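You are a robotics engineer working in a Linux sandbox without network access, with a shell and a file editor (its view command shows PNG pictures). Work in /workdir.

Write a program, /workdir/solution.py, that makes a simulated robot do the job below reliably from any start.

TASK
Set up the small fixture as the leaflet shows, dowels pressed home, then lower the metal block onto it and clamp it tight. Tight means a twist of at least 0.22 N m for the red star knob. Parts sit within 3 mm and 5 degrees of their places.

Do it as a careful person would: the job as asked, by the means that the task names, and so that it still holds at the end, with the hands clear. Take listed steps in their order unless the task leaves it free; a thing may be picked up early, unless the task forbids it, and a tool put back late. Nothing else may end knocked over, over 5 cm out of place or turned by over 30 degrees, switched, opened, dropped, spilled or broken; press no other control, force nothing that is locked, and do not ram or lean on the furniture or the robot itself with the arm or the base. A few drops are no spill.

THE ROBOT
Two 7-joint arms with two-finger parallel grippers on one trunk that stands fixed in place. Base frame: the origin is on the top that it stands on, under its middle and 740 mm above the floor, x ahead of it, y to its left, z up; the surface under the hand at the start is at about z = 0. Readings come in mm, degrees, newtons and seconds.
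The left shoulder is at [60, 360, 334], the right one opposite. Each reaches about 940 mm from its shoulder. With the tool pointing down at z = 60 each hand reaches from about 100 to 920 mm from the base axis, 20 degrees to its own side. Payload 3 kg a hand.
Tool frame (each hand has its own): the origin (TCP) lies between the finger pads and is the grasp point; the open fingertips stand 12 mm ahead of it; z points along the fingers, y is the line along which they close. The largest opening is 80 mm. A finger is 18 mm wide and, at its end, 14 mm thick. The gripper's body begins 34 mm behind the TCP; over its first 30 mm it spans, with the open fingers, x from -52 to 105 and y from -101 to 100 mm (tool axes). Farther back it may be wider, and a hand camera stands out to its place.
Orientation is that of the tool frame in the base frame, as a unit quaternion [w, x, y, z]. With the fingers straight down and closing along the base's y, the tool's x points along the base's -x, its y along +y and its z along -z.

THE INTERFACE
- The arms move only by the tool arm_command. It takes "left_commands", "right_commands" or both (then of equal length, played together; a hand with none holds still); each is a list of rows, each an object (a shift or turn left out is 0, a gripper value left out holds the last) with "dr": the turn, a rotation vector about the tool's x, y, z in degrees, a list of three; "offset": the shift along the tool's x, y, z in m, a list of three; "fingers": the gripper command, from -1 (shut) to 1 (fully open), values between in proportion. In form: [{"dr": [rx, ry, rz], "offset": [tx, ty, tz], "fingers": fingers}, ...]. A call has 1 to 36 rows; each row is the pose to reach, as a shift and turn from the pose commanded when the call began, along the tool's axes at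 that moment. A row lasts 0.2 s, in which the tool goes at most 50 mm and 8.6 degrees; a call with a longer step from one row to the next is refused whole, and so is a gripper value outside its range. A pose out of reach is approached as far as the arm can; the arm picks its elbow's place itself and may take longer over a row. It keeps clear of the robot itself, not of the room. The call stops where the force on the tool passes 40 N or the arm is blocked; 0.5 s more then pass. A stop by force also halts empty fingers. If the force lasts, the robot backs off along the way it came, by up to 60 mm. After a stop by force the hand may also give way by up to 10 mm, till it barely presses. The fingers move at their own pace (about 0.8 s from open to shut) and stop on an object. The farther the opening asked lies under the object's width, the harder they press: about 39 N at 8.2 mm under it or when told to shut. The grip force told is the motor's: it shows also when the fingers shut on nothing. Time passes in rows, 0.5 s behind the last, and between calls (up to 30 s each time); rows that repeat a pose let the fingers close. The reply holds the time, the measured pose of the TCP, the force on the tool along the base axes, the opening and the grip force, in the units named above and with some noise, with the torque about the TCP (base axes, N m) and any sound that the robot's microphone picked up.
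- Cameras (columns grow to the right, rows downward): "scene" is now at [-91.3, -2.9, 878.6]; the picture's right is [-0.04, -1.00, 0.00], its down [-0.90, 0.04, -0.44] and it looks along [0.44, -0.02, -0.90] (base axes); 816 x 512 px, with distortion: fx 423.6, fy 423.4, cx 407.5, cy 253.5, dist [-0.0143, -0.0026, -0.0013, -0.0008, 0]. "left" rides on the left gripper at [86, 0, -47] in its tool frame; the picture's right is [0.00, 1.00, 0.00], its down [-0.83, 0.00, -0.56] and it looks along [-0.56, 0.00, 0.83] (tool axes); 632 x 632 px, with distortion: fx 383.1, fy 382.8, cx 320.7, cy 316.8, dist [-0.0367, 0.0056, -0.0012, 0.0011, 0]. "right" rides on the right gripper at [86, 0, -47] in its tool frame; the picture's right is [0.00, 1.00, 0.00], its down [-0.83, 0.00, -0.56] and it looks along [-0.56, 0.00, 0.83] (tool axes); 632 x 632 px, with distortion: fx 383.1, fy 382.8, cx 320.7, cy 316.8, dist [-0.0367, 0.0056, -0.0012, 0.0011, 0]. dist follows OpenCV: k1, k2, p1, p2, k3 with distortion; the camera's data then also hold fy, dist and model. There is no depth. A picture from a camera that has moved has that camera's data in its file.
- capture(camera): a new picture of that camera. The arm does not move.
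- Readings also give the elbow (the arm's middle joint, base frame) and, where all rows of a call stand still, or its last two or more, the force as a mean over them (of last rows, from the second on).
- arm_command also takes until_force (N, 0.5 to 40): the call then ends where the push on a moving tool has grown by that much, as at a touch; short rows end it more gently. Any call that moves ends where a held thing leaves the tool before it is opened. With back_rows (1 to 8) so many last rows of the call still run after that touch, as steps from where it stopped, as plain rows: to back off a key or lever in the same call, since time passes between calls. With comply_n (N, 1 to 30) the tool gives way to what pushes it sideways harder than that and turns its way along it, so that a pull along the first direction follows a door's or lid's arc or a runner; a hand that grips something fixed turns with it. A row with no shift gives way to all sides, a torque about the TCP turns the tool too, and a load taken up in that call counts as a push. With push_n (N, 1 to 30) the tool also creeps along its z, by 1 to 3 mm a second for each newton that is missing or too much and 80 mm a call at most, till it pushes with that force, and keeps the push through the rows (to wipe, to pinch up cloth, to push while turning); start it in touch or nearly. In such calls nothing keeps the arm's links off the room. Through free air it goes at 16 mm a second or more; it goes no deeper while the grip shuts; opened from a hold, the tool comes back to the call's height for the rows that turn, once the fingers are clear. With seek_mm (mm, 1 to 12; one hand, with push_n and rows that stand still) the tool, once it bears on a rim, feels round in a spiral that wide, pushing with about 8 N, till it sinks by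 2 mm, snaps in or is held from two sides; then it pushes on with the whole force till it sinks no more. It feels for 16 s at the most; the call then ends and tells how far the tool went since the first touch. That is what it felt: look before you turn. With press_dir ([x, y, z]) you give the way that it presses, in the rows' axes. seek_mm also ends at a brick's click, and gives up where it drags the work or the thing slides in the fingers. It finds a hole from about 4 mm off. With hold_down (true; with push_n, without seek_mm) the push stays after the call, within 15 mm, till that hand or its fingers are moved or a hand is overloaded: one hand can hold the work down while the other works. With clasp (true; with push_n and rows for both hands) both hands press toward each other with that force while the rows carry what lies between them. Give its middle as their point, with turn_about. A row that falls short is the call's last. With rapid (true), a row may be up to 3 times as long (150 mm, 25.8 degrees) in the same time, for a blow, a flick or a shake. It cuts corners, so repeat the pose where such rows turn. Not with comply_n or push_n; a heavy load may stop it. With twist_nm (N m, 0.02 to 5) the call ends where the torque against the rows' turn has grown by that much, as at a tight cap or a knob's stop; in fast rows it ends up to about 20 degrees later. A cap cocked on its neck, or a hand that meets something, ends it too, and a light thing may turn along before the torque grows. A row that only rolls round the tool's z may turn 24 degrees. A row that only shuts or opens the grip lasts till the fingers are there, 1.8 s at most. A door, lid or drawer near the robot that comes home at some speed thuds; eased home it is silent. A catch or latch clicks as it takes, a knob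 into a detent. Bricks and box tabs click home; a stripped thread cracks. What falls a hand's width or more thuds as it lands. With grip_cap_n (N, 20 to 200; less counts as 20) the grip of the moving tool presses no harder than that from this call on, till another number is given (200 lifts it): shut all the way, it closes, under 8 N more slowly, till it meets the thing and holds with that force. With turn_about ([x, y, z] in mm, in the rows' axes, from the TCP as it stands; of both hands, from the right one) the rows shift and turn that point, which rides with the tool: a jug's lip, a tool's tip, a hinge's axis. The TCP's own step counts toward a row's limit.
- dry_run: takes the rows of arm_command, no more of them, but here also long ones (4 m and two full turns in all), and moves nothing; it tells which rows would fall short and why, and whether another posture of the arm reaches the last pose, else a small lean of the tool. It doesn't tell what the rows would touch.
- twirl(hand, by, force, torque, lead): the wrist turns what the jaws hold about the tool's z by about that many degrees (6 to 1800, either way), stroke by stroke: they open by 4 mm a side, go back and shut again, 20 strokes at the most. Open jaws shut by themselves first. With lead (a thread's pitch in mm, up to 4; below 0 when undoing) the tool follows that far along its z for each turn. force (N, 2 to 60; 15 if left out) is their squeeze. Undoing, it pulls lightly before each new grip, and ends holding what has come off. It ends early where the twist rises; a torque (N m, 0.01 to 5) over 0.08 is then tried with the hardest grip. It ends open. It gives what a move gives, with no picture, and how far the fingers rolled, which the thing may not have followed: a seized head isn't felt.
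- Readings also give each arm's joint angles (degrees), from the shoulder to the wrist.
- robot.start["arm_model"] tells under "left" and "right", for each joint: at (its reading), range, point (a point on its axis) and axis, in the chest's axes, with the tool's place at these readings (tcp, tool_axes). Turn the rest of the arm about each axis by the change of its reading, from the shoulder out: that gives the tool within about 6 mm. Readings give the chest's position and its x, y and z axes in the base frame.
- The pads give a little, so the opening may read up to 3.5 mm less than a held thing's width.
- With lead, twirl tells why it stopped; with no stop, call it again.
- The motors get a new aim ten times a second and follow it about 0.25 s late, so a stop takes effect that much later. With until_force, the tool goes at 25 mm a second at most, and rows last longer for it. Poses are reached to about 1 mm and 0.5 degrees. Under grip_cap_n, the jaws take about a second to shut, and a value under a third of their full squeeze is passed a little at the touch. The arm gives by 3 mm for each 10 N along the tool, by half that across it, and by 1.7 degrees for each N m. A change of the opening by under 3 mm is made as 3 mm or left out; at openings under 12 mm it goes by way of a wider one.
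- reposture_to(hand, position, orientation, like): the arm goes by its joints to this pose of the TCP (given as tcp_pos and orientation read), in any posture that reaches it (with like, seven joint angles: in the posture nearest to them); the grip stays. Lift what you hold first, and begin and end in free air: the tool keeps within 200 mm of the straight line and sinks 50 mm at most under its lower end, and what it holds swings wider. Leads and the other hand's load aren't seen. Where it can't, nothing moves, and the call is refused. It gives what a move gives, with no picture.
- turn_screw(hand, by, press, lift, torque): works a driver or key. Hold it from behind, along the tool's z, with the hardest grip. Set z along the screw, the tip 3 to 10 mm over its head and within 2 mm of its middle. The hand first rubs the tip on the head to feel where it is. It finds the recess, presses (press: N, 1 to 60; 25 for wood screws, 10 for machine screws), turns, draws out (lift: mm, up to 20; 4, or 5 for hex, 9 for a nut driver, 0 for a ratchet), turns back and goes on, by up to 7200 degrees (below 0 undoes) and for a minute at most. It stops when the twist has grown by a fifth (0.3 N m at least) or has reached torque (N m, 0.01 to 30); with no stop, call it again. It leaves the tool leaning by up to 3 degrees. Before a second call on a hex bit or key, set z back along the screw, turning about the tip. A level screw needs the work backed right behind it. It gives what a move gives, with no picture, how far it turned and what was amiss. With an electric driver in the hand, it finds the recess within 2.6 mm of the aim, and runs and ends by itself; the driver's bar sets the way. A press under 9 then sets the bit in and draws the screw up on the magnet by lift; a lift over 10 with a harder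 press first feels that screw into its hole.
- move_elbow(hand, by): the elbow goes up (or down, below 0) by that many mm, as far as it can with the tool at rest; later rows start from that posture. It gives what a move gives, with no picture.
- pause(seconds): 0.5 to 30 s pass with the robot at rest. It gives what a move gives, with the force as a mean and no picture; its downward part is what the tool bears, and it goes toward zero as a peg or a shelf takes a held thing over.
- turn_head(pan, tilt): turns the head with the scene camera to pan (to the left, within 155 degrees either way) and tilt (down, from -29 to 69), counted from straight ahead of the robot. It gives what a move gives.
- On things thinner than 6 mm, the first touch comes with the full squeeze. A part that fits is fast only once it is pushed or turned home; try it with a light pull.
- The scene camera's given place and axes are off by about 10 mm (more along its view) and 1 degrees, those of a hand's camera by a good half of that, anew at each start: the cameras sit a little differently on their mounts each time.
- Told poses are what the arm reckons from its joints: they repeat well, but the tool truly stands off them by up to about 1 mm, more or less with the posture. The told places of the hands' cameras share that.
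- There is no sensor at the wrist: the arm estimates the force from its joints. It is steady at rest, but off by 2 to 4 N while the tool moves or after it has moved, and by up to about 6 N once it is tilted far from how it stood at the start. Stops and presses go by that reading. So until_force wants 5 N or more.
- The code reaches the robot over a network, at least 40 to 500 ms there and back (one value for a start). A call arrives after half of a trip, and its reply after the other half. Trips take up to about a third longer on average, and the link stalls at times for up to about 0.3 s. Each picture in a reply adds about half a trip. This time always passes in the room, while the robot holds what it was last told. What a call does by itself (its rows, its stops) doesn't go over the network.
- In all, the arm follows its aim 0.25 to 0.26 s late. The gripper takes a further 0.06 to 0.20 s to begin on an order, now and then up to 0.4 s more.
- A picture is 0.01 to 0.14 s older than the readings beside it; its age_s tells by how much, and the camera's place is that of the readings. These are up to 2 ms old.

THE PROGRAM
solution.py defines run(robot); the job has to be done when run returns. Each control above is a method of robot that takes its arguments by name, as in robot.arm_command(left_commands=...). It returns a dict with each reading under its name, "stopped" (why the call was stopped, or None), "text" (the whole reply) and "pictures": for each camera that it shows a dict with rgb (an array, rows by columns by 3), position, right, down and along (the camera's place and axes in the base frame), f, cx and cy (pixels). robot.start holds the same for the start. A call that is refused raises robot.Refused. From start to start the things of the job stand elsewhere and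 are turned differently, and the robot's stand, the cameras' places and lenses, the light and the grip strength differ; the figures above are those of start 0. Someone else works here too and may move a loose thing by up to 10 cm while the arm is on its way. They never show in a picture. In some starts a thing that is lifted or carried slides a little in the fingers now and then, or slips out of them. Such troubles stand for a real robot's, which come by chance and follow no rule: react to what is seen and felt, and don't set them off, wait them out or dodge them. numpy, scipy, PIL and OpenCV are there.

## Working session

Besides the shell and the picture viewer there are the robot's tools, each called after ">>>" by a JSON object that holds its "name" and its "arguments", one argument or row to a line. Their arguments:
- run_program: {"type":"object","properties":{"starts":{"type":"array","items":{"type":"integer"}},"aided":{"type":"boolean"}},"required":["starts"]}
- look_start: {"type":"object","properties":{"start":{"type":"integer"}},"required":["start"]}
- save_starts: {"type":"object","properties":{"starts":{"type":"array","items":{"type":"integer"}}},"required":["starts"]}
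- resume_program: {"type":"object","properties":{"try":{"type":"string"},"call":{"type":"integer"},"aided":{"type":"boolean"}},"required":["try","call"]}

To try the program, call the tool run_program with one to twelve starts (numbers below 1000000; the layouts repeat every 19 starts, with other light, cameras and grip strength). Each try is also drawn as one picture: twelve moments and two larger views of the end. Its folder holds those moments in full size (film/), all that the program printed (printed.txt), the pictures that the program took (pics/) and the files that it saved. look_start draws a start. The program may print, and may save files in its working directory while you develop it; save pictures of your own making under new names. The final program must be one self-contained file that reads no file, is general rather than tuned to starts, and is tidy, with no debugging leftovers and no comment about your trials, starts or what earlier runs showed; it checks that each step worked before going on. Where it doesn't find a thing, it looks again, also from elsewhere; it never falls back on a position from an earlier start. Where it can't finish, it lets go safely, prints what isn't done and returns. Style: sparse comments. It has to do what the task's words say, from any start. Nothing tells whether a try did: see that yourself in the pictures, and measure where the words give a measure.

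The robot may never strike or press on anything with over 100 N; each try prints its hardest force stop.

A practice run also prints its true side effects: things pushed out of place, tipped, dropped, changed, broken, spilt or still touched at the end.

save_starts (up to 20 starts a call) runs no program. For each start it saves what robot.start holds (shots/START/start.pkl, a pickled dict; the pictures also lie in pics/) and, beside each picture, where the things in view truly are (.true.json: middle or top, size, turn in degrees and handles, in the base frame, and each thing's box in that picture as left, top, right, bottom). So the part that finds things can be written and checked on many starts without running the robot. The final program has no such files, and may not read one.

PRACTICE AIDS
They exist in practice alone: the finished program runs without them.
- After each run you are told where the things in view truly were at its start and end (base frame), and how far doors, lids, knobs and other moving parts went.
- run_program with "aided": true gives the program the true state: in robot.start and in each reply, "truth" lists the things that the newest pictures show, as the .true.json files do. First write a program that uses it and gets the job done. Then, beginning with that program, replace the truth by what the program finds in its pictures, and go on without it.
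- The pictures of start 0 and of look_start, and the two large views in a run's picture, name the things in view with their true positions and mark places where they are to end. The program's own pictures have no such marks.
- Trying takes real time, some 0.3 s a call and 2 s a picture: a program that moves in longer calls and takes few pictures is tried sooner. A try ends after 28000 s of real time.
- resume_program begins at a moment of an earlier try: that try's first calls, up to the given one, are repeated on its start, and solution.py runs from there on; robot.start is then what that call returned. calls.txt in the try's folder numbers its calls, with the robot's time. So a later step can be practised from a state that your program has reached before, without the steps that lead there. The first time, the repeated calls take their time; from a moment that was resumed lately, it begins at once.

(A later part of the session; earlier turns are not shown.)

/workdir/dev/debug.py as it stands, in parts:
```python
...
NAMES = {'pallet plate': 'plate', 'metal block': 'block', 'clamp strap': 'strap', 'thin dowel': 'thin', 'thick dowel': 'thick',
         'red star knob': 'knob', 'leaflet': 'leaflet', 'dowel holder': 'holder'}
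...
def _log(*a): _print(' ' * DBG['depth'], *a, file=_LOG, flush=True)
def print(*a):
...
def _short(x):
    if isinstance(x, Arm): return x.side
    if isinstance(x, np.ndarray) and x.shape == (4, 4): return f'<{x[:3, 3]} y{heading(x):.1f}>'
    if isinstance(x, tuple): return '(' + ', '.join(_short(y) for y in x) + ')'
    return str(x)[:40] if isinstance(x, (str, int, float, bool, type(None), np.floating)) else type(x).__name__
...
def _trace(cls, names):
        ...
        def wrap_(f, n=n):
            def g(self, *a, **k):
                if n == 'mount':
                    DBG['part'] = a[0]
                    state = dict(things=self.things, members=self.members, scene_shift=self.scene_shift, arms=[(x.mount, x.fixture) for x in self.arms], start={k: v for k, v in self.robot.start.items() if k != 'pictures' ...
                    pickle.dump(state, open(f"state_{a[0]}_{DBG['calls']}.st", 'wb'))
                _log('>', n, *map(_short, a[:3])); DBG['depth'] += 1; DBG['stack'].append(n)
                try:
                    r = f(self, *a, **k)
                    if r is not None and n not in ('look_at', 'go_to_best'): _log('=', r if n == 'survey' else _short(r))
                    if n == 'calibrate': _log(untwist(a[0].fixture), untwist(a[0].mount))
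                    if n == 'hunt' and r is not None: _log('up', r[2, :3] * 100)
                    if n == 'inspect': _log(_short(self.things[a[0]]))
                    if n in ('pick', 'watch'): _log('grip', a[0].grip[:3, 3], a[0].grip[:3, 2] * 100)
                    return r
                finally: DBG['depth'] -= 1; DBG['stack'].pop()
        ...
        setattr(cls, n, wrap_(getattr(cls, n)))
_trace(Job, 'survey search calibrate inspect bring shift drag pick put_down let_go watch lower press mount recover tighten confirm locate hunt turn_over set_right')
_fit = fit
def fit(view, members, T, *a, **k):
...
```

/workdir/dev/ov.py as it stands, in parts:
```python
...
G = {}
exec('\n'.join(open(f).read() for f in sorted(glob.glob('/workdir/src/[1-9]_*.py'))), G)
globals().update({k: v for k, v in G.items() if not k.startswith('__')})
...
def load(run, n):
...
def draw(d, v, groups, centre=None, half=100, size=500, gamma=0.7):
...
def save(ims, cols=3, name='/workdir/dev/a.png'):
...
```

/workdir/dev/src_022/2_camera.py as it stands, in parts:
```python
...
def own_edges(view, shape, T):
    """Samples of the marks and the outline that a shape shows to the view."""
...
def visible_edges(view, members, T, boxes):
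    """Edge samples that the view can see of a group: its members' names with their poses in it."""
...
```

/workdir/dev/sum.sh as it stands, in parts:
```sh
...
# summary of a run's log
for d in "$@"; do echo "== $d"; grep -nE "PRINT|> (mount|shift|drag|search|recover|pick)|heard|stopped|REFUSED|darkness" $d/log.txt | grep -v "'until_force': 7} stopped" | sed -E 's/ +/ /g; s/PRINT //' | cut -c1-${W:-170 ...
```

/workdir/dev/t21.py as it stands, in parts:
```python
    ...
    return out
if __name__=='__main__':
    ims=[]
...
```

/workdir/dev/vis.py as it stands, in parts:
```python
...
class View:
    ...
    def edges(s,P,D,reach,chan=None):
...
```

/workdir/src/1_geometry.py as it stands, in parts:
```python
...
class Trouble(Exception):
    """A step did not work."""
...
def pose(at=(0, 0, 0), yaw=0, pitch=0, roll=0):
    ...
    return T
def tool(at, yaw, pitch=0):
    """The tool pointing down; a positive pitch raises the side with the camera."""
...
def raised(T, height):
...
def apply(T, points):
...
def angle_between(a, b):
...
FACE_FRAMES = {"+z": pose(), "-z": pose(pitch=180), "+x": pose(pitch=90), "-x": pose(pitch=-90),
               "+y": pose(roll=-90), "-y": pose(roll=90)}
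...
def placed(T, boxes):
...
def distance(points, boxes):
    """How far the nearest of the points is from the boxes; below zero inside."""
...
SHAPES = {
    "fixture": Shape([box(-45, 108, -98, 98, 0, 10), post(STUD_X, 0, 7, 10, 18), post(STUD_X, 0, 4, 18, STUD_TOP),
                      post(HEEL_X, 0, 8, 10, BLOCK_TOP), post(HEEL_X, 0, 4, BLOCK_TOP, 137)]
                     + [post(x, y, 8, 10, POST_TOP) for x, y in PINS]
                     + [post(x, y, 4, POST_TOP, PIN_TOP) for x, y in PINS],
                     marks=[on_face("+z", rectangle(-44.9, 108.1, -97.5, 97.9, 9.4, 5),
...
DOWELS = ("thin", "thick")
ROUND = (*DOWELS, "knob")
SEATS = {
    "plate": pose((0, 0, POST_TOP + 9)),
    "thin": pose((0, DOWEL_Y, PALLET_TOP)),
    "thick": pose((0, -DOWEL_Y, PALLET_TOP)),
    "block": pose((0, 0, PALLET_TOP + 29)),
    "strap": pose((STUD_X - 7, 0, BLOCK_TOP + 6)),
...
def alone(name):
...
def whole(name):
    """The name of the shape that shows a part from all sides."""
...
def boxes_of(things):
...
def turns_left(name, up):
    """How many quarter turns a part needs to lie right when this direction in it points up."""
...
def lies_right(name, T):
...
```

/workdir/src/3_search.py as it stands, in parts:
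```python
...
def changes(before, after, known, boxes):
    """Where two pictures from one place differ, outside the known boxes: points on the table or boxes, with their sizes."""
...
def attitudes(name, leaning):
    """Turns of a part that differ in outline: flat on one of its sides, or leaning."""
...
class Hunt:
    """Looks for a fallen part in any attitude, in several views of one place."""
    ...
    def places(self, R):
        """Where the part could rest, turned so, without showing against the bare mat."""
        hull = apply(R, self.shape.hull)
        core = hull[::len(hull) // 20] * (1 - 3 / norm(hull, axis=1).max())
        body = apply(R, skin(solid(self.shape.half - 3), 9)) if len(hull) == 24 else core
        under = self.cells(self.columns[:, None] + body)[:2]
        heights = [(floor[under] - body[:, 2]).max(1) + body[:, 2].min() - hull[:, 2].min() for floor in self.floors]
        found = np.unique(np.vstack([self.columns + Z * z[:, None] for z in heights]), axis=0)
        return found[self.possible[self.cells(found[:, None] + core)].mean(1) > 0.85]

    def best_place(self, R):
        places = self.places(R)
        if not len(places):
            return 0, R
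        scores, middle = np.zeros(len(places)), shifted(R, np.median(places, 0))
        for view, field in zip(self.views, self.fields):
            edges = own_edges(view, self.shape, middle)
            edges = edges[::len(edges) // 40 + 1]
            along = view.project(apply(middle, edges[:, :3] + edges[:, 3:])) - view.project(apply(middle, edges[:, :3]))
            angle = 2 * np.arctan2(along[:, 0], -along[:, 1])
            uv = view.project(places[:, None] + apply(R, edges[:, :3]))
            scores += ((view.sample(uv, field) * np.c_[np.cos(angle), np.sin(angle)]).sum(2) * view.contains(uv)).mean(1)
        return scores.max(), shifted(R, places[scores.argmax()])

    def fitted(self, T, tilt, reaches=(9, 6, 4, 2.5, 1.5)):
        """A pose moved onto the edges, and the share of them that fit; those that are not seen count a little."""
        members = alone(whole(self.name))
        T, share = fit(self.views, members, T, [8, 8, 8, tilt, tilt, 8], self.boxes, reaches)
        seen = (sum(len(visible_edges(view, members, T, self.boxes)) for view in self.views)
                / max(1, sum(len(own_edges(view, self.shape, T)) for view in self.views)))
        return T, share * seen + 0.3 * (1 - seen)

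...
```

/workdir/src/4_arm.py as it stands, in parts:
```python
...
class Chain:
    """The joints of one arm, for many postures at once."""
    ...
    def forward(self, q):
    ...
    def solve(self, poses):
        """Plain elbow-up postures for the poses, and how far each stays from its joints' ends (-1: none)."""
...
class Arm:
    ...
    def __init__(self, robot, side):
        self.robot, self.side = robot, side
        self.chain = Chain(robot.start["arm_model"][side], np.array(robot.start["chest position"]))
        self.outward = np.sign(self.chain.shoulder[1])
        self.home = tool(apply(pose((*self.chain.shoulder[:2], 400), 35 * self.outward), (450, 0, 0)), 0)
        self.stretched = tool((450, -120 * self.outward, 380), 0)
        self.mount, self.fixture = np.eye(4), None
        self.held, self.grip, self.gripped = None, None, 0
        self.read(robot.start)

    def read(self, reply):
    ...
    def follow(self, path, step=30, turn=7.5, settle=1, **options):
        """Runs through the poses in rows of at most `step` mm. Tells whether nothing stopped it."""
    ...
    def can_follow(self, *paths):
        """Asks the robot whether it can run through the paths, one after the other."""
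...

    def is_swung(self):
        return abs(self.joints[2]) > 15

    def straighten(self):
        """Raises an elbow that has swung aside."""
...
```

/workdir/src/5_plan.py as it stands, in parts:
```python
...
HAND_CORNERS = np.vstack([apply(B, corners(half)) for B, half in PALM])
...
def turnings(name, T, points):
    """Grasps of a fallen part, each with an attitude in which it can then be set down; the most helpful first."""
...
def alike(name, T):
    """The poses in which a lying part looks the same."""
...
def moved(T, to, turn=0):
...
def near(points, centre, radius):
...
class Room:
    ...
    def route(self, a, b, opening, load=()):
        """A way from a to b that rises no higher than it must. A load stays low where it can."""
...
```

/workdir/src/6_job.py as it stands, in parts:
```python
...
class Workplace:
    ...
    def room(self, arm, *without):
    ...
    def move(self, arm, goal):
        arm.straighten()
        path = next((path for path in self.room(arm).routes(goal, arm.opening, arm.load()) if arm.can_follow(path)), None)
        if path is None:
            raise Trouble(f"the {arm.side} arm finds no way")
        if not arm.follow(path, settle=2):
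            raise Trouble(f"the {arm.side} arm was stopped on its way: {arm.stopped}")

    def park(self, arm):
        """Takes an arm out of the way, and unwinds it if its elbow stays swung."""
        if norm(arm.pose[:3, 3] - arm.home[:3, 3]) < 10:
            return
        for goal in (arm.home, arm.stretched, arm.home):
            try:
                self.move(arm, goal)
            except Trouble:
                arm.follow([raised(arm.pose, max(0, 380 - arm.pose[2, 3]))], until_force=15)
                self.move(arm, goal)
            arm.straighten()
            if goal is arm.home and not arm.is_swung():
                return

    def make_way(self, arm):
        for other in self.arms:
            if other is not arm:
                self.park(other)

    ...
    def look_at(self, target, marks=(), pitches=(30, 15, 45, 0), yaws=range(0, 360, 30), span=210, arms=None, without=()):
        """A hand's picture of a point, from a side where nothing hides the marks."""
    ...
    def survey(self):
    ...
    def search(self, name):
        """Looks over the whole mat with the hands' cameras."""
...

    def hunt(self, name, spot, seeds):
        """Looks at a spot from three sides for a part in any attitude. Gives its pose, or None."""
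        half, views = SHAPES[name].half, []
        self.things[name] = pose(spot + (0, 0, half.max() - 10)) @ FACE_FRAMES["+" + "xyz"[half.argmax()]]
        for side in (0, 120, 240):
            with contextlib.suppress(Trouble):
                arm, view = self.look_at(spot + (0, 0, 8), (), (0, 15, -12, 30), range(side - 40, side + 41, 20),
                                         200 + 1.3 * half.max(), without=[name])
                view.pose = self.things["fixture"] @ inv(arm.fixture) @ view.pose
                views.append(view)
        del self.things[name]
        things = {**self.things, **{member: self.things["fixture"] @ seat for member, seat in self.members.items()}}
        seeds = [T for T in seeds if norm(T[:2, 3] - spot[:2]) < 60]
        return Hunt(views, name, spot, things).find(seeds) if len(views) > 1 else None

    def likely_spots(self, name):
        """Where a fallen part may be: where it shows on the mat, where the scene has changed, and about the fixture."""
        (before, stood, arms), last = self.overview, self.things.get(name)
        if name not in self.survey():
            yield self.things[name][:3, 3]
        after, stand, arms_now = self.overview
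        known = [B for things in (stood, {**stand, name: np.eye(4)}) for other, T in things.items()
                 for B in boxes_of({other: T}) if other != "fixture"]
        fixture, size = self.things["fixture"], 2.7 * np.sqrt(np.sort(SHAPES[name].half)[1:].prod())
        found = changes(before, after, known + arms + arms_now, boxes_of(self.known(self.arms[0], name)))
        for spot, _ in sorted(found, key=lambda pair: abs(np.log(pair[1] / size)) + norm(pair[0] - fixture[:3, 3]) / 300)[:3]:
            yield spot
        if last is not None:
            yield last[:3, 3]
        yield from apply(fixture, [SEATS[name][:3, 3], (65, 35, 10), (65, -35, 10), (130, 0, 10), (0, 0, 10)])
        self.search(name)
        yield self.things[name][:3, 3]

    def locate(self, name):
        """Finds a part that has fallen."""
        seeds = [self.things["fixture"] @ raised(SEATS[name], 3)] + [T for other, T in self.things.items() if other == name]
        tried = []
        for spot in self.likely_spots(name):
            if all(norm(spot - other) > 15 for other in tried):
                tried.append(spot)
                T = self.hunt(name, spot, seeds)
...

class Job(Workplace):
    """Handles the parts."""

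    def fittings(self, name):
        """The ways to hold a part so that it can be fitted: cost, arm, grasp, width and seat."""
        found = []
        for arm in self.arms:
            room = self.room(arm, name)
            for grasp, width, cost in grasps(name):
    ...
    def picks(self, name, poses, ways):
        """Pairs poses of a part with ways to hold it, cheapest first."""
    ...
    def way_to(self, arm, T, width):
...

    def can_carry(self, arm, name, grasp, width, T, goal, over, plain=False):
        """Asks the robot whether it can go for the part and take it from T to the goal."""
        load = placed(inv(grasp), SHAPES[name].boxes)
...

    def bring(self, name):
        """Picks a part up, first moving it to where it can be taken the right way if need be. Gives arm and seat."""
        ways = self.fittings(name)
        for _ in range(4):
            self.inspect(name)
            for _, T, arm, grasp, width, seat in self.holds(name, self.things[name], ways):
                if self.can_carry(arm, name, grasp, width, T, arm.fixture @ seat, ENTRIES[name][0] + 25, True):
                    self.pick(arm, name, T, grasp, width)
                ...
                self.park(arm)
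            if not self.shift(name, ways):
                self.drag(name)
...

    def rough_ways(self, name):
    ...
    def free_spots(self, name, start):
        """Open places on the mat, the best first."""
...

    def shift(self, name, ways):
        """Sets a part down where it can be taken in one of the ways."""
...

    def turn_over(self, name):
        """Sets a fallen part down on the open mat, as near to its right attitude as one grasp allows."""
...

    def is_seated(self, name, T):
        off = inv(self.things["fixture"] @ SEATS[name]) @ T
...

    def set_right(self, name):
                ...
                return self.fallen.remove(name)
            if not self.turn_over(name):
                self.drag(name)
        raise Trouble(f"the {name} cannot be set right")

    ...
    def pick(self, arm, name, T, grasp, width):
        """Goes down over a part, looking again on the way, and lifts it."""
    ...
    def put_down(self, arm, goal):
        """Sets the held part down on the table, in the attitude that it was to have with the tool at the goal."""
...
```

```bash
cd /workdir/dev; grep -n -B2 -A1 "repost.*\(limit\|77\)\|REFUSED" ../runs/021_start13/log.txt ../runs/021_start18/log.txt | cut -c1-420 | head -24; cat > t25.py <<'E'
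from ov import *
s=pickle.load(open('/workdir/shots/13/start.pkl','rb'))
c=Chain(s['arm_model']['right'],np.array(s['chest position']))
def path(a,b):
    q=np.linspace(a,b,9); tip,R,pts,_=c.forward(q)
    for t,r,p in zip(tip,R,pts):
        T=pose(t); T[:3,:3]=r; h=apply(T,HAND_CORNERS)
        print(t.round(),'tilt',round(angle_between(r[:,2],-Z)),'hand max x',h[:,0].max().round(),'min y',h[:,1].min().round(),'wrist',p[5].round(),'elbow',p[3].round())
path([-146,40,124,127,-32,80,-8],[-35,-19,0,129,0,70,-35])
for r in (450,520,560,580,600):
    T=tool(apply(pose((*c.shoulder[:2],400),-35),(r,0,0)),0); print(r,T[:3,3],c.solve([T])[0])
for r,z in ((520,480),(500,520),(480,560)):
    T=tool(apply(pose((*c.shoulder[:2],z),-35),(r,0,0)),0); print(r,T[:3,3],c.solve([T])[0])
for r,z,p in ((450,400,-30),(450,400,30),(400,400,-45)):
    T=tool(apply(pose((*c.shoulder[:2],z),-35),(r,0,0)),-35,p); print(r,p,T[:3,3],c.solve([T])[0])
E
python3 t25.py
```

```text
../runs/021_start13/log.txt-112- #108 t219 arm_co r [ 488.5 -329.7  315. ] f [-1.8 -1.6 -1.7] o 22.3  
../runs/021_start13/log.txt-113- #109 t224 arm_co r [ 427.8 -617.8  400.1] f [-0.1 -1.4 -1.3] o 22.3  
../runs/021_start13/log.txt:114: #110 t228 repost r [ 423.2 -539.7  353.4] f [ 0.5 -0.4 -1. ] o 22.3  the right wrist leant on something, up to 78 N | hardest press of base, trunk or arm so far: 77 N | stopped (right hand): the arm was blocked (hand on something outside); the commanded pose is now the measured one
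../runs/021_start13/log.txt-115- pic 020 scene #111 ([170.0, 82.0, 6.0], 105.0, 90)
../runs/021_start13/log.txt-116- #113 t232 arm_co r [ 428.3 -617.9  399.8] f [ 0.8 -1.8 -0.9] o 22.3  hardest press of base, trunk or arm so far: 77 N
../runs/021_start13/log.txt:117: #114 t237 repost r [ 428.3 -618.2  400.3] f [ 0.  -0.6 -2.4] o 22.3  hardest press of base, trunk or arm so far: 77 N
../runs/021_start13/log.txt-118- #117 t245 arm_co l [265.9 -17.3 270.7] f [1.5 0.5 0.4] o 79.9  hardest press of base, trunk or arm so far: 77 N
--
../runs/021_start13/log.txt-169- #174 t371 arm_co r [ 487.2 -414.2  339.1] f [ 0.1 -1.  -0.6] o 33.1  hardest press of base, trunk or arm so far: 77 N
../runs/021_start13/log.txt-170- #175 t374 arm_co r [ 429.5 -618.6  400.2] f [-1.1 -1.5  0.3] o 33.1  hardest press of base, trunk or arm so far: 77 N
../runs/021_start13/log.txt:171: REFUSED reposture_to it found no way there; nothing moved
--
../runs/021_start18/log.txt-155- dry_run: right hand would fall short: row 1, 2, 3, 4 (row 1: the arm would meet the other arm; short by 8.0 mm and 0.0 degrees; another posture of the arm reaches the last pose)
../runs/021_start18/log.txt-156- #178 t350 arm_co r [221.9   5.3 179.3] f [ 3.9  0.5 -0.2] o 12.0  right hand out of reach, approached as far as the arm can: row 1 (row 1: the arm would meet the other arm; short by 27.0 mm and 0.0 degrees)
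../runs/021_start18/log.txt:157: REFUSED reposture_to it found no way there; nothing moved
[ 426. -621.  400.] tilt 1 hand max x 479.0 min y -724.0 wrist [ 339. -611.  607.] elbow [ -41. -510.  606.]
[ 443. -599.  316.] tilt 12 hand max x 540.0 min y -719.0 wrist [ 393. -611.  535.] elbow [  19. -522.  614.]
[ 441. -586.  254.] tilt 21 hand max x 575.0 min y -712.0 wrist [ 425. -604.  477.] elbow [  71. -514.  622.]
[ 431. -585.  220.] tilt 26 hand max x 588.0 min y -710.0 wrist [ 440. -596.  444.] elbow [ 110. -490.  629.]
[ 424. -595.  215.] tilt 27 hand max x 588.0 min y -714.0 wrist [ 443. -591.  439.] elbow [ 132. -456.  638.]
[ 423. -608.  237.] tilt 25 hand max x 581.0 min y -718.0 wrist [ 438. -585.  461.] elbow [ 135. -418.  647.]
[ 427. -618.  281.] tilt 20 hand max x 564.0 min y -721.0 wrist [ 424. -578.  503.] elbow [ 119. -382.  654.]
[ 431. -621.  339.] tilt 11 hand max x 532.0 min y -723.0 wrist [ 398. -571.  555.] elbow [  86. -356.  660.]
[ 430. -619.  399.] tilt 0 hand max x 483.0 min y -721.0 wrist [ 358. -569.  606.] elbow [  40. -346.  660.]
450 [ 428.62 -618.01  400.  ] [[-35.   -19.42   0.   129.22  -0.    70.2  -35.  ]]
520 [ 485.96 -658.16  400.  ] [[-35.    -7.15   0.   116.71   0.    70.44 -35.  ]]
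560 [ 518.73 -681.1   400.  ] [[-35.    -0.16   0.   108.61   0.    71.55 -35.  ]]
580 [ 535.11 -692.57  400.  ] [[-35.     3.38   0.   104.23   0.    72.38 -35.  ]]
600 [ 551.49 -704.05  400.  ] [[-35.     7.     0.    99.59   0.    73.4  -35.  ]]
520 [ 485.96 -658.16  480.  ] [[-35.    -7.55   0.   105.45   0.    82.09 -35.  ]]
500 [ 469.58 -646.69  520.  ] [[-35.   -10.23   0.   102.49   0.    87.75 -35.  ]]
480 [ 453.19 -635.22  560.  ] [[-35.   -12.18   0.    98.54   0.    93.63 -35.  ]]
450 -30 [ 428.62 -618.01  400.  ] [[-35.   -33.87  -0.   151.82  -0.    32.05  -0.  ]]
450 30 [ 428.62 -618.01  400.  ] [[-35.     0.52   0.   105.39   0.   104.08  -0.01]]
400 -45 [ 387.66 -589.33  400.  ] [[-35.   -48.57  -0.   168.61  -0.01  14.96   0.  ]]
```

```bash
cd /workdir/dev; sed -n 419,447p ../runs/023_start13/log.txt | grep "pic\|^ *=" | cut -c1-100; cat > t26.py <<'E'
from ov import *
run='023_start13'
ims=[]
d,v=load(run,96); print(d['things']['block'][:3,3]); ims.append(draw(d,v,[],np.array([444,-348,29.]),60,300))
d,v=load(run,97); print(d['things']['block'][:3,3])
for n in (97,98,99):
    d,v=load(run,n); ims.append(draw(d,v,[(alone('whole block'),pose((444,-348,29),-88),(255,255,0))],np.array([444,-348,29.]),170,300))
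for n in map(int,sys.argv[1:]):
    d,v=load(run,n); t=[t for t in d['truth'] if t['name']=='thick dowel'][0]; print(t['centre'],t['yaw'])
    ims.append(draw(d,v,[],np.array(t['centre']),50,300))
save(ims,4)
E
python3 t26.py 40 41 42 43; sed -n 640,660p ../src/3_search.py
```

```text
     pic 037 scene #426 ([274.0, 41.0, 8.0], 80.0, 90)
     = ['knob']
     pic 038 right #432 ([274.0, 41.0, 8.0], 80.0, 90)
     pic 039 right #437 ([274.0, 41.0, 8.0], 80.0, 90)
     pic 040 right #442 ([274.0, 41.0, 8.0], 80.0, 90)
[ 448.53 -390.63   28.38]
[ 443.37 -357.74   71.01]
[274.0, 41.0, 8.0] 80.0
[274.0, 41.0, 8.0] 80.0
[274.0, 41.0, 8.0] 80.0
[274.0, 41.0, 8.0] 80.0
```

View /workdir/dev/a.png

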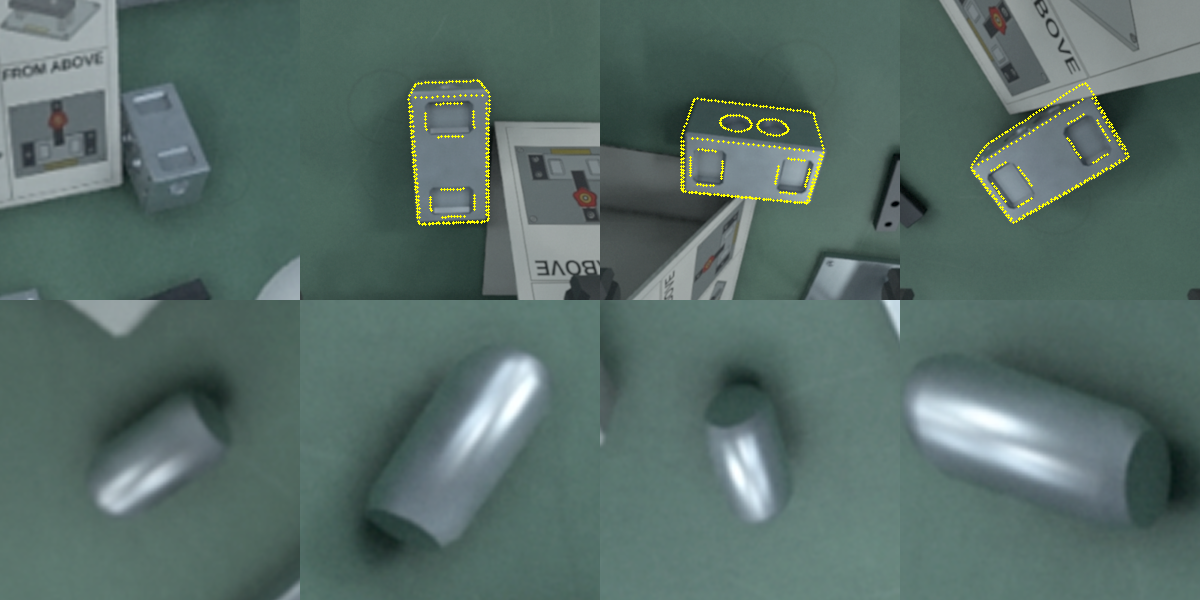

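```bash
cd /workdir; cat > dev/ed.py <<'E'
def sub(p, a, b):
    p='/workdir/src/'+p if '/' not in p else p
    s=open(p).read(); assert s.count(a)==1, (p,a,s.count(a)); open(p,'w').write(s.replace(a,b))
def between(p, a, b, new):
    p='/workdir/src/'+p if '/' not in p else p
    s=open(p).read(); i=s.index(a); j=s.index(b,i) if b else len(s); open(p,'w').write(s[:i]+new+s[j:])
G,C,S,A,P,J='1_geometry.py 2_camera.py 3_search.py 4_arm.py 5_plan.py 6_job.py'.split()
E
PYTHONPATH=dev python3 - <<'E'
from ed import *
sub(A,"        self.stretched = tool((450, -120 * self.outward, 380), 0)\n","")
between(A,'    def is_swung(self):',None,'''    def raise_elbow(self):
        """Raises an elbow that has swung far aside."""
        plain, now = self.chain.solve([self.pose])[2], self.chain.forward(self.joints[None])[2]
        if plain[0, 3, 2] - now[0, 3, 2] > 50:
            with contextlib.suppress(self.robot.Refused):
                self.read(self.robot.move_elbow(hand=self.side, by=400))

    def unwind(self):
        """Takes the joints back to the plain posture at home, in steps so small that the hand's way is known."""
        plain = self.chain.solve([self.home])[0][0]
        off = np.abs(plain - self.joints).max()
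        steps = np.linspace(self.joints, plain, int(off / 30) + 2)[1:]
        for q, tip, R in zip(steps, *self.chain.forward(steps)[:2]) if off > 12 else ():
            T = pose(tip)
            T[:3, :3] = R
            T = self.home if np.allclose(q, plain) else T
            x, y, z, w = Rotation.from_matrix(T[:3, :3]).as_quat().tolist()
            self.read(self.robot.reposture_to(hand=self.side, position=T[:3, 3].tolist(), orientation=[w, x, y, z], like=q.tolist()))
''')
between(J,'    def park(self, arm):','    def make_way(','''    def park(self, arm):
        if norm(arm.pose[:3, 3] - arm.home[:3, 3]) > 10:
            try:
                self.move(arm, arm.home)
            except Trouble:
                arm.follow([raised(arm.pose, max(0, 380 - arm.pose[2, 3]))], until_force=15)
                self.move(arm, arm.home)
            arm.raise_elbow()
            with contextlib.suppress(self.robot.Refused):
                arm.unwind()

''')
s=open('src/'+J).read().replace('arm.straighten()','arm.raise_elbow()'); open('src/'+J,'w').write(s)
between(J,'    def can_carry(','    def bring(','''    def can_carry(self, arm, name, grasp, width, T, goal, over, rise=np.inf, plain=False):
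        """Whether the arm can go for the part and take it from T to the goal, rising no more than so much on the way."""
        load = placed(inv(grasp), SHAPES[name].boxes)
        start, end = raised(T @ grasp, 25), raised(goal @ grasp, over)
        on = self.room(arm, name).route(start, end, width, load) + [goal @ grasp]
        return (max(P[2, 3] for P in on) < max(start[2, 3], end[2, 3]) + rise and (not plain or arm.chain.solve(on)[1].min() > 2)
                and arm.can_follow(self.way_to(arm, T @ grasp, width), on))

''')
sub(J,'ENTRIES[name][0] + 25, True)','ENTRIES[name][0] + 25, plain=True)')
between(J,'    def shift(self','    def is_seated(','''    def carry_off(self, name, moves):
        """Makes the first of the moves that the arm can make, if possible one that stays low. Tells whether it did."""
        low, any_height = itertools.tee(itertools.islice(moves, 60))
        for some, rise in ((itertools.islice(low, 30), 45), (any_height, np.inf)):
            for arm, grasp, width, T, goal in some:
                if self.can_carry(arm, name, grasp, width, T, goal, 25, rise):
                    self.pick(arm, name, T, grasp, width)
                    self.put_down(arm, goal @ grasp)
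                    return True
        return False

    def shifts(self, name, ways):
        """Moves that set a part down where it can be taken in one of the ways."""
        holds = list(itertools.islice(self.holds(name, self.things[name], self.rough_ways(name)), 5))
        ways = sorted(ways, key=lambda way: way[0])[:10]
        for spot in self.free_spots(name, self.things[name][:2, 3])[:40:2] if holds else ():
            turned_ways = self.picks(name, [moved(self.things[name], spot, turn) for turn in range(0, 360, 30)], ways)
            for cost, place, *_ in turned_ways[:3]:
                for _, T, arm, grasp, width, _ in holds if cost < ways[0][0] + 3 else ():
                    for _, goal, *_ in self.picks(name, alike(name, place), [(0, arm, grasp, width, None)])[:1]:
                        yield arm, grasp, width, T, goal

    def turns(self, name):
        """Moves that set a fallen part down on the open mat, as near to its right attitude as one grasp allows."""
        T = self.things[name]
        spots = self.free_spots(name, T[:2, 3])[:24:3]
        for grasp, width, rest in turnings(name, T, near(self.room(self.arms[0], name).points, T[:3, 3], 150)):
            for _, _, arm, *_ in self.holds(name, T, [(0, arm, grasp, width, None) for arm in self.arms]):
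                goals = [moved(rest, spot, turn) for spot in spots for turn in range(0, 360, 30)]
                found = self.picks(name, goals, [(0, arm, grasp, width, None)])
                for _, goal, *_ in sorted(found, key=lambda pick: pick[0] + norm(pick[1][:3, 3] - T[:3, 3]) / 100)[:4]:
                    yield arm, grasp, width, T, goal

''')
sub(J,'if not self.shift(name, ways):','if not self.carry_off(name, self.shifts(name, ways)):')
sub(J,'''            if not self.turn_over(name):
''','''            helpful, any_turn = itertools.tee(self.turns(name))
            helpful = itertools.takewhile(lambda move: turns_left(name, move[4][2, :3]) < max(1, turns_left(name, T[2, :3])), helpful)
            if not (self.carry_off(name, helpful) or self.carry_off(name, any_turn)):
''')
between(J,'    def hunt(self','class Job(','''    def hunt(self, name, spot, seeds):
        """Looks at a spot from three sides for a part in any attitude. Gives the likeliest pose and the share that fits."""
        half, views = SHAPES[name].half, []
        self.things[name] = pose(spot + (0, 0, half.max() - 10)) @ FACE_FRAMES["+" + "xyz"[half.argmax()]]
        for side in (0, 120, 240):
            with contextlib.suppress(Trouble):
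                arm, view = self.look_at(spot + (0, 0, 8), (), (0, 15, -12, 30), range(side - 40, side + 41, 20),
                                         200 + 1.3 * half.max(), without=[name])
                view.pose = self.things["fixture"] @ inv(arm.fixture) @ view.pose
                views.append(view)
        del self.things[name]
        things = {**self.things, **{member: self.things["fixture"] @ seat for member, seat in self.members.items()}}
        seeds = [T for T in seeds if norm(T[:2, 3] - spot[:2]) < 60]
        return Hunt(views, name, spot, things).find(seeds) if len(views) > 1 else (None, 0)

    def likely_spots(self, name):
        """Where a fallen part may be: where it shows on the mat, where the scene has changed, and out of the head's sight."""
        before, stood, arms = self.overview
        last = self.things.get(name)
        if name not in self.survey():
            yield self.things[name][:3, 3]
        after, stand, arms_now = self.overview
        known = [B for things in (stood, stand) for other, T in things.items() for B in boxes_of({other: T}) if other != "fixture"]
        fixture, size = self.things["fixture"], 2.7 * np.sqrt(np.sort(SHAPES[name].half)[1:].prod())
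        found = changes(before, after, known + arms + arms_now, boxes_of(self.known(self.arms[0], name)))
        for spot, _ in sorted(found, key=lambda pair: abs(np.log(pair[1] / size)) + norm(pair[0] - fixture[:3, 3]) / 300)[:3]:
            yield spot
        if last is not None:
            yield last[:3, 3]
        yield from apply(fixture, [(65, 35, 10), (65, -35, 10), (130, 0, 10), (0, 0, 10)])
        with contextlib.suppress(Trouble):
            self.search(name)
            yield self.things[name][:3, 3]

    def locate(self, name):
        """Finds a part that has fallen. A weak match counts only at the likeliest spot, and if the next has none better."""
        seeds = [self.things["fixture"] @ raised(SEATS[name], 3)] + [T for other, T in self.things.items() if other == name]
        overview, tried, found = self.overview, [], []
        for spot in self.likely_spots(name):
            if all(norm(spot - other) > 15 for other in tried):
                tried.append(spot)
                found.append(self.hunt(name, spot, seeds))
                T, share = max(found, key=lambda pair: pair[1])
                if share > (0.38 if len(found) == 2 else 0.5):
                    self.things[name] = T
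                    self.overview = self.overview[0], dict(self.things), self.overview[2]
                    return T
        self.overview = overview
        raise Trouble(f"the {name} is nowhere to be seen")


''')
sub(S,'.mean(1) > 0.85]','.mean(1) > (0.85 if self.name == "knob" else 0.5)]')
sub(S,'''            edges = edges[::len(edges) // 40 + 1]
''','''            edges = edges[::len(edges) // 40 + 1]
            if not len(edges):
                continue
''')
between(S,'    def fitted(self',None,'''    def fitted(self, T, level=False, reaches=(9, 6, 4, 2.5, 1.5)):
        """A pose moved onto the edges, the share of them that fit, and by how many those outnumber the others."""
        members, free = alone(whole(self.name)), 0.03 if level else 8
        T, share = fit(self.views, members, T, [8, 8, free, free, free, 8], self.boxes, reaches)
        seen = sum(len(visible_edges(view, members, T, self.boxes)) for view in self.views)
        unseen = sum(len(own_edges(view, self.shape, T)) for view in self.views) - seen
        return T, (share * seen + 0.3 * unseen) / max(1, seen + unseen), (share - 0.35) * seen

    def can_rest(self, T):
        """Only the knob leans without a support."""
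        return (self.name == "knob" or np.abs(T[2, :3]).max() > 0.99 or self.name in DOWELS and abs(T[2, 2]) < 0.15
                or distance(apply(T, self.shape.points), self.boxes) < 4)

    def best(self, seeds, leaning):
        ranked = sorted((self.best_place(R) for R in attitudes(self.name, leaning)), key=lambda pair: -pair[0])
        found = [self.fitted(T) for T in seeds]
        found += [self.fitted(T, self.name in DOWELS and not leaning) for score, T in ranked[:30] if score > 0]
        best = max((one for one in found if self.can_rest(one[0])), key=lambda one: one[1], default=(None, 0))
        if best[1] and self.name not in ROUND:
            turns = itertools.product((0, 180), range(0, 360, 90 if self.name == "block" else 180))
            best = max((self.fitted(best[0] @ pose(yaw=yaw, pitch=pitch), False, (3, 2, 1.5)) for yaw, pitch in turns),
                       key=lambda one: one[2])
        return best[:2]

    def find(self, seeds):
        """The part's likeliest pose, and the share of its edges that fit."""
        flat = self.best(seeds, False)
        leaning = self.best([], True) if flat[1] < 0.72 else flat
        return leaning if leaning[1] > flat[1] + 0.07 else flat
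''')
sub('dev/debug.py','inspect bring shift drag','inspect bring carry_off drag')
sub('dev/debug.py',"if n == 'hunt' and r is not None: _log('up', r[2, :3] * 100)\n                    ","")
sub('dev/debug.py',"    if isinstance(x, tuple)","    if isinstance(x, np.ndarray) and x.shape == (3,): return str(x)\n    if isinstance(x, tuple)")
sub('dev/sum.sh','shift|drag','carry_off|hunt|drag')
E
cat > dev/t27.py <<'E'
# re-run the hunts of a run offline: t27.py run name first_pic ...
from ov import *
import os,time
def rehunt(run,name,n0):
    L=[]
    for n in range(n0,n0+3):
        f=glob.glob(f'/workdir/runs/{run}/{n:03d}_*hunt.pkl')
        if f: L.append(load(run,n))
    d0=L[0][0]; F=d0['things']['fixture']; half=SHAPES[name].half
    spot=d0['things'][name][:3,3]-(0,0,half.max()-10)
    views=[]
    for d,v in L: v.pose=F@inv(d['fixture'])@v.pose; views.append(v)
    things={k:T for k,T in d0['things'].items() if k!=name}; things.update({k:F@T for k,T in d0['members'].items()})
    t0=time.time(); T,q=Hunt(views,name,spot,things).find([F@raised(SEATS[name],3)] if norm((F@SEATS[name])[:2,3]-spot[:2])<60 else [])
    from t21 import NAMES
    t=[(t['centre'],t['yaw'],t['tilt']) for d,_ in L for t in d['truth'] or [] if NAMES.get(t['name'])==name][:1]
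    print(run,name,n0,spot.round(),t,'->',None if T is None else (T[:3,3],T[2,:3],lies_right(name,T)),'q %.2f %.0fs'%(q,time.time()-t0),flush=True)
    ims=[]
    for d,v in L:
        c=spot if T is None else T[:3,3]
        im=draw(d,v,[] if T is None else [(alone(whole(name)),T,(255,255,0))],c,(norm(half)+25)*383/norm(v.eye-c),200)
        cv2.putText(im,f'{run[9:]} {n0} {q:.2f}',(5,14),0,0.45,(0,255,255)); ims.append(im)
    return ims
if __name__=='__main__':
    ims=[]
    for a in sys.argv[1:]:
        run,name,n=a.split(':'); ims+=rehunt(run,name,int(n))
    save(ims,9,os.environ.get('OUT','/workdir/dev/a.png'))
E
cd dev; ls ../runs/023_start16 ../runs/023_start13 | grep hunt | cut -c1-3 | tr '\n' ' '
```

```text
022 023 024 038 039 040 041 042 043 044 045 046 047 048 049 050 051 052 053 054 055 056 057 058 059 060 061 065 066 067 068 069 070 071 072 073 074 075 079 080 081 083 084 085 097 098 099 100 101 102 103 104 105 106 107 108 109 110 111 112 113 114 115 116 117 118 119 120 121 122 015 016 017 021 022 023 024 025 026 027 028 029 030 031 032 037 038 039 044 045 046 052 053 054 059 060 061 062 063 064 069 070 071 092 093 094 
```

```bash
cd /workdir/dev; export OMP_NUM_THREADS=1 OPENBLAS_NUM_THREADS=1; (OUT=/workdir/dev/b.png python3 t27.py 023_start16:plate:15 023_start16:plate:21 023_start16:plate:30 023_start16:plate:37 023_start16:plate:44 023_start16:plate:52 023_start16:plate:62 > /tmp/o2.txt 2>&1 &); python3 t27.py 023_start13:thin:22 023_start13:thick:38 023_start13:thick:65 023_start13:thick:79 023_start13:thick:83 023_start13:block:97 023_start16:thick:92; sleep 45; cat /tmp/o2.txt; python3 t22.py nothing 2>&1 | tail -1
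```

```text
023_start13 thin 22 [360. 199.   6.] [([345.0, 209.0, 6.0], 55.0, 90)] -> (array([342.05, 206.22,   6.  ]), array([-1.,  0., -0.]), np.True_) q 0.42 3s
023_start13 thick 38 [278.  40.   8.] [([274.0, 41.0, 8.0], 80.0, 90)] -> (array([273.3 ,  39.09,   8.  ]), array([-1.,  0.,  0.]), np.True_) q 0.47 4s
023_start13 thick 65 [274.  40.   8.] [([274.0, 41.0, 8.0], 80.0, 90)] -> (array([272.79,  39.1 ,   8.  ]), array([-1., -0., -0.]), np.True_) q 0.40 4s
023_start13 thick 79 [279.  46.   8.] [([274.0, 41.0, 8.0], 80.0, 90)] -> (array([276.42,  40.52,   8.  ]), array([-1., -0.,  0.]), np.True_) q 0.42 4s
023_start13 thick 83 [269.  62.   8.] [([266.0, 59.0, 8.0], -99.0, 90)] -> (array([265.11,  57.44,   8.  ]), array([-1.,  0.,  0.]), np.True_) q 0.48 4s
023_start13 block 97 [ 443. -358.   29.] [([444.0, -348.0, 29.0], -178.0, 0)] -> (array([ 442.37, -348.35,   28.57]), array([-0.01, -0.  ,  1.  ]), np.True_) q 0.80 4s
023_start16 thick 92 [ 515. -139.    8.] [([503.0, -134.0, 8.0], -27.0, 90)] -> (array([ 502.11, -133.5 ,    8.  ]), array([-1., -0., -0.]), np.True_) q 0.54 4s
023_start16 plate 15 [334.  54.  14.] [([321.0, 50.0, 67.0], -87.0, 10)] -> (array([320.37,  51.13,  67.13]), array([0.18, 0.03, 0.98]), np.False_) q 0.94 4s
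023_start16 plate 21 [384.  -4.  10.] [([325.0, 50.0, 59.0], -90.0, 0)] -> (array([361.45,  48.98,  25.78]), array([-1.  ,  0.06, -0.03]), False) q 0.39 56s
023_start16 plate 30 [320.  51.  67.] [([325.0, 50.0, 59.0], -90.0, 0)] -> (array([324.56,  51.12,  58.9 ]), array([-0.01, -0.  ,  1.  ]), np.False_) q 0.95 4s
023_start16 plate 37 [186. 118.  10.] [([159.0, 119.0, 79.0], 180.0, 90)] -> (array([158.66, 119.2 ,  79.1 ]), array([-0.01, -1.  , -0.  ]), False) q 0.97 3s
023_start16 plate 44 [399. 439.  10.] [([399.0, 440.0, 9.0], 0.0, 0)] -> (array([401.09, 441.46,   8.44]), array([-0.01,  0.  ,  1.  ]), np.True_) q 0.89 3s
IndexError: list index out of range
```

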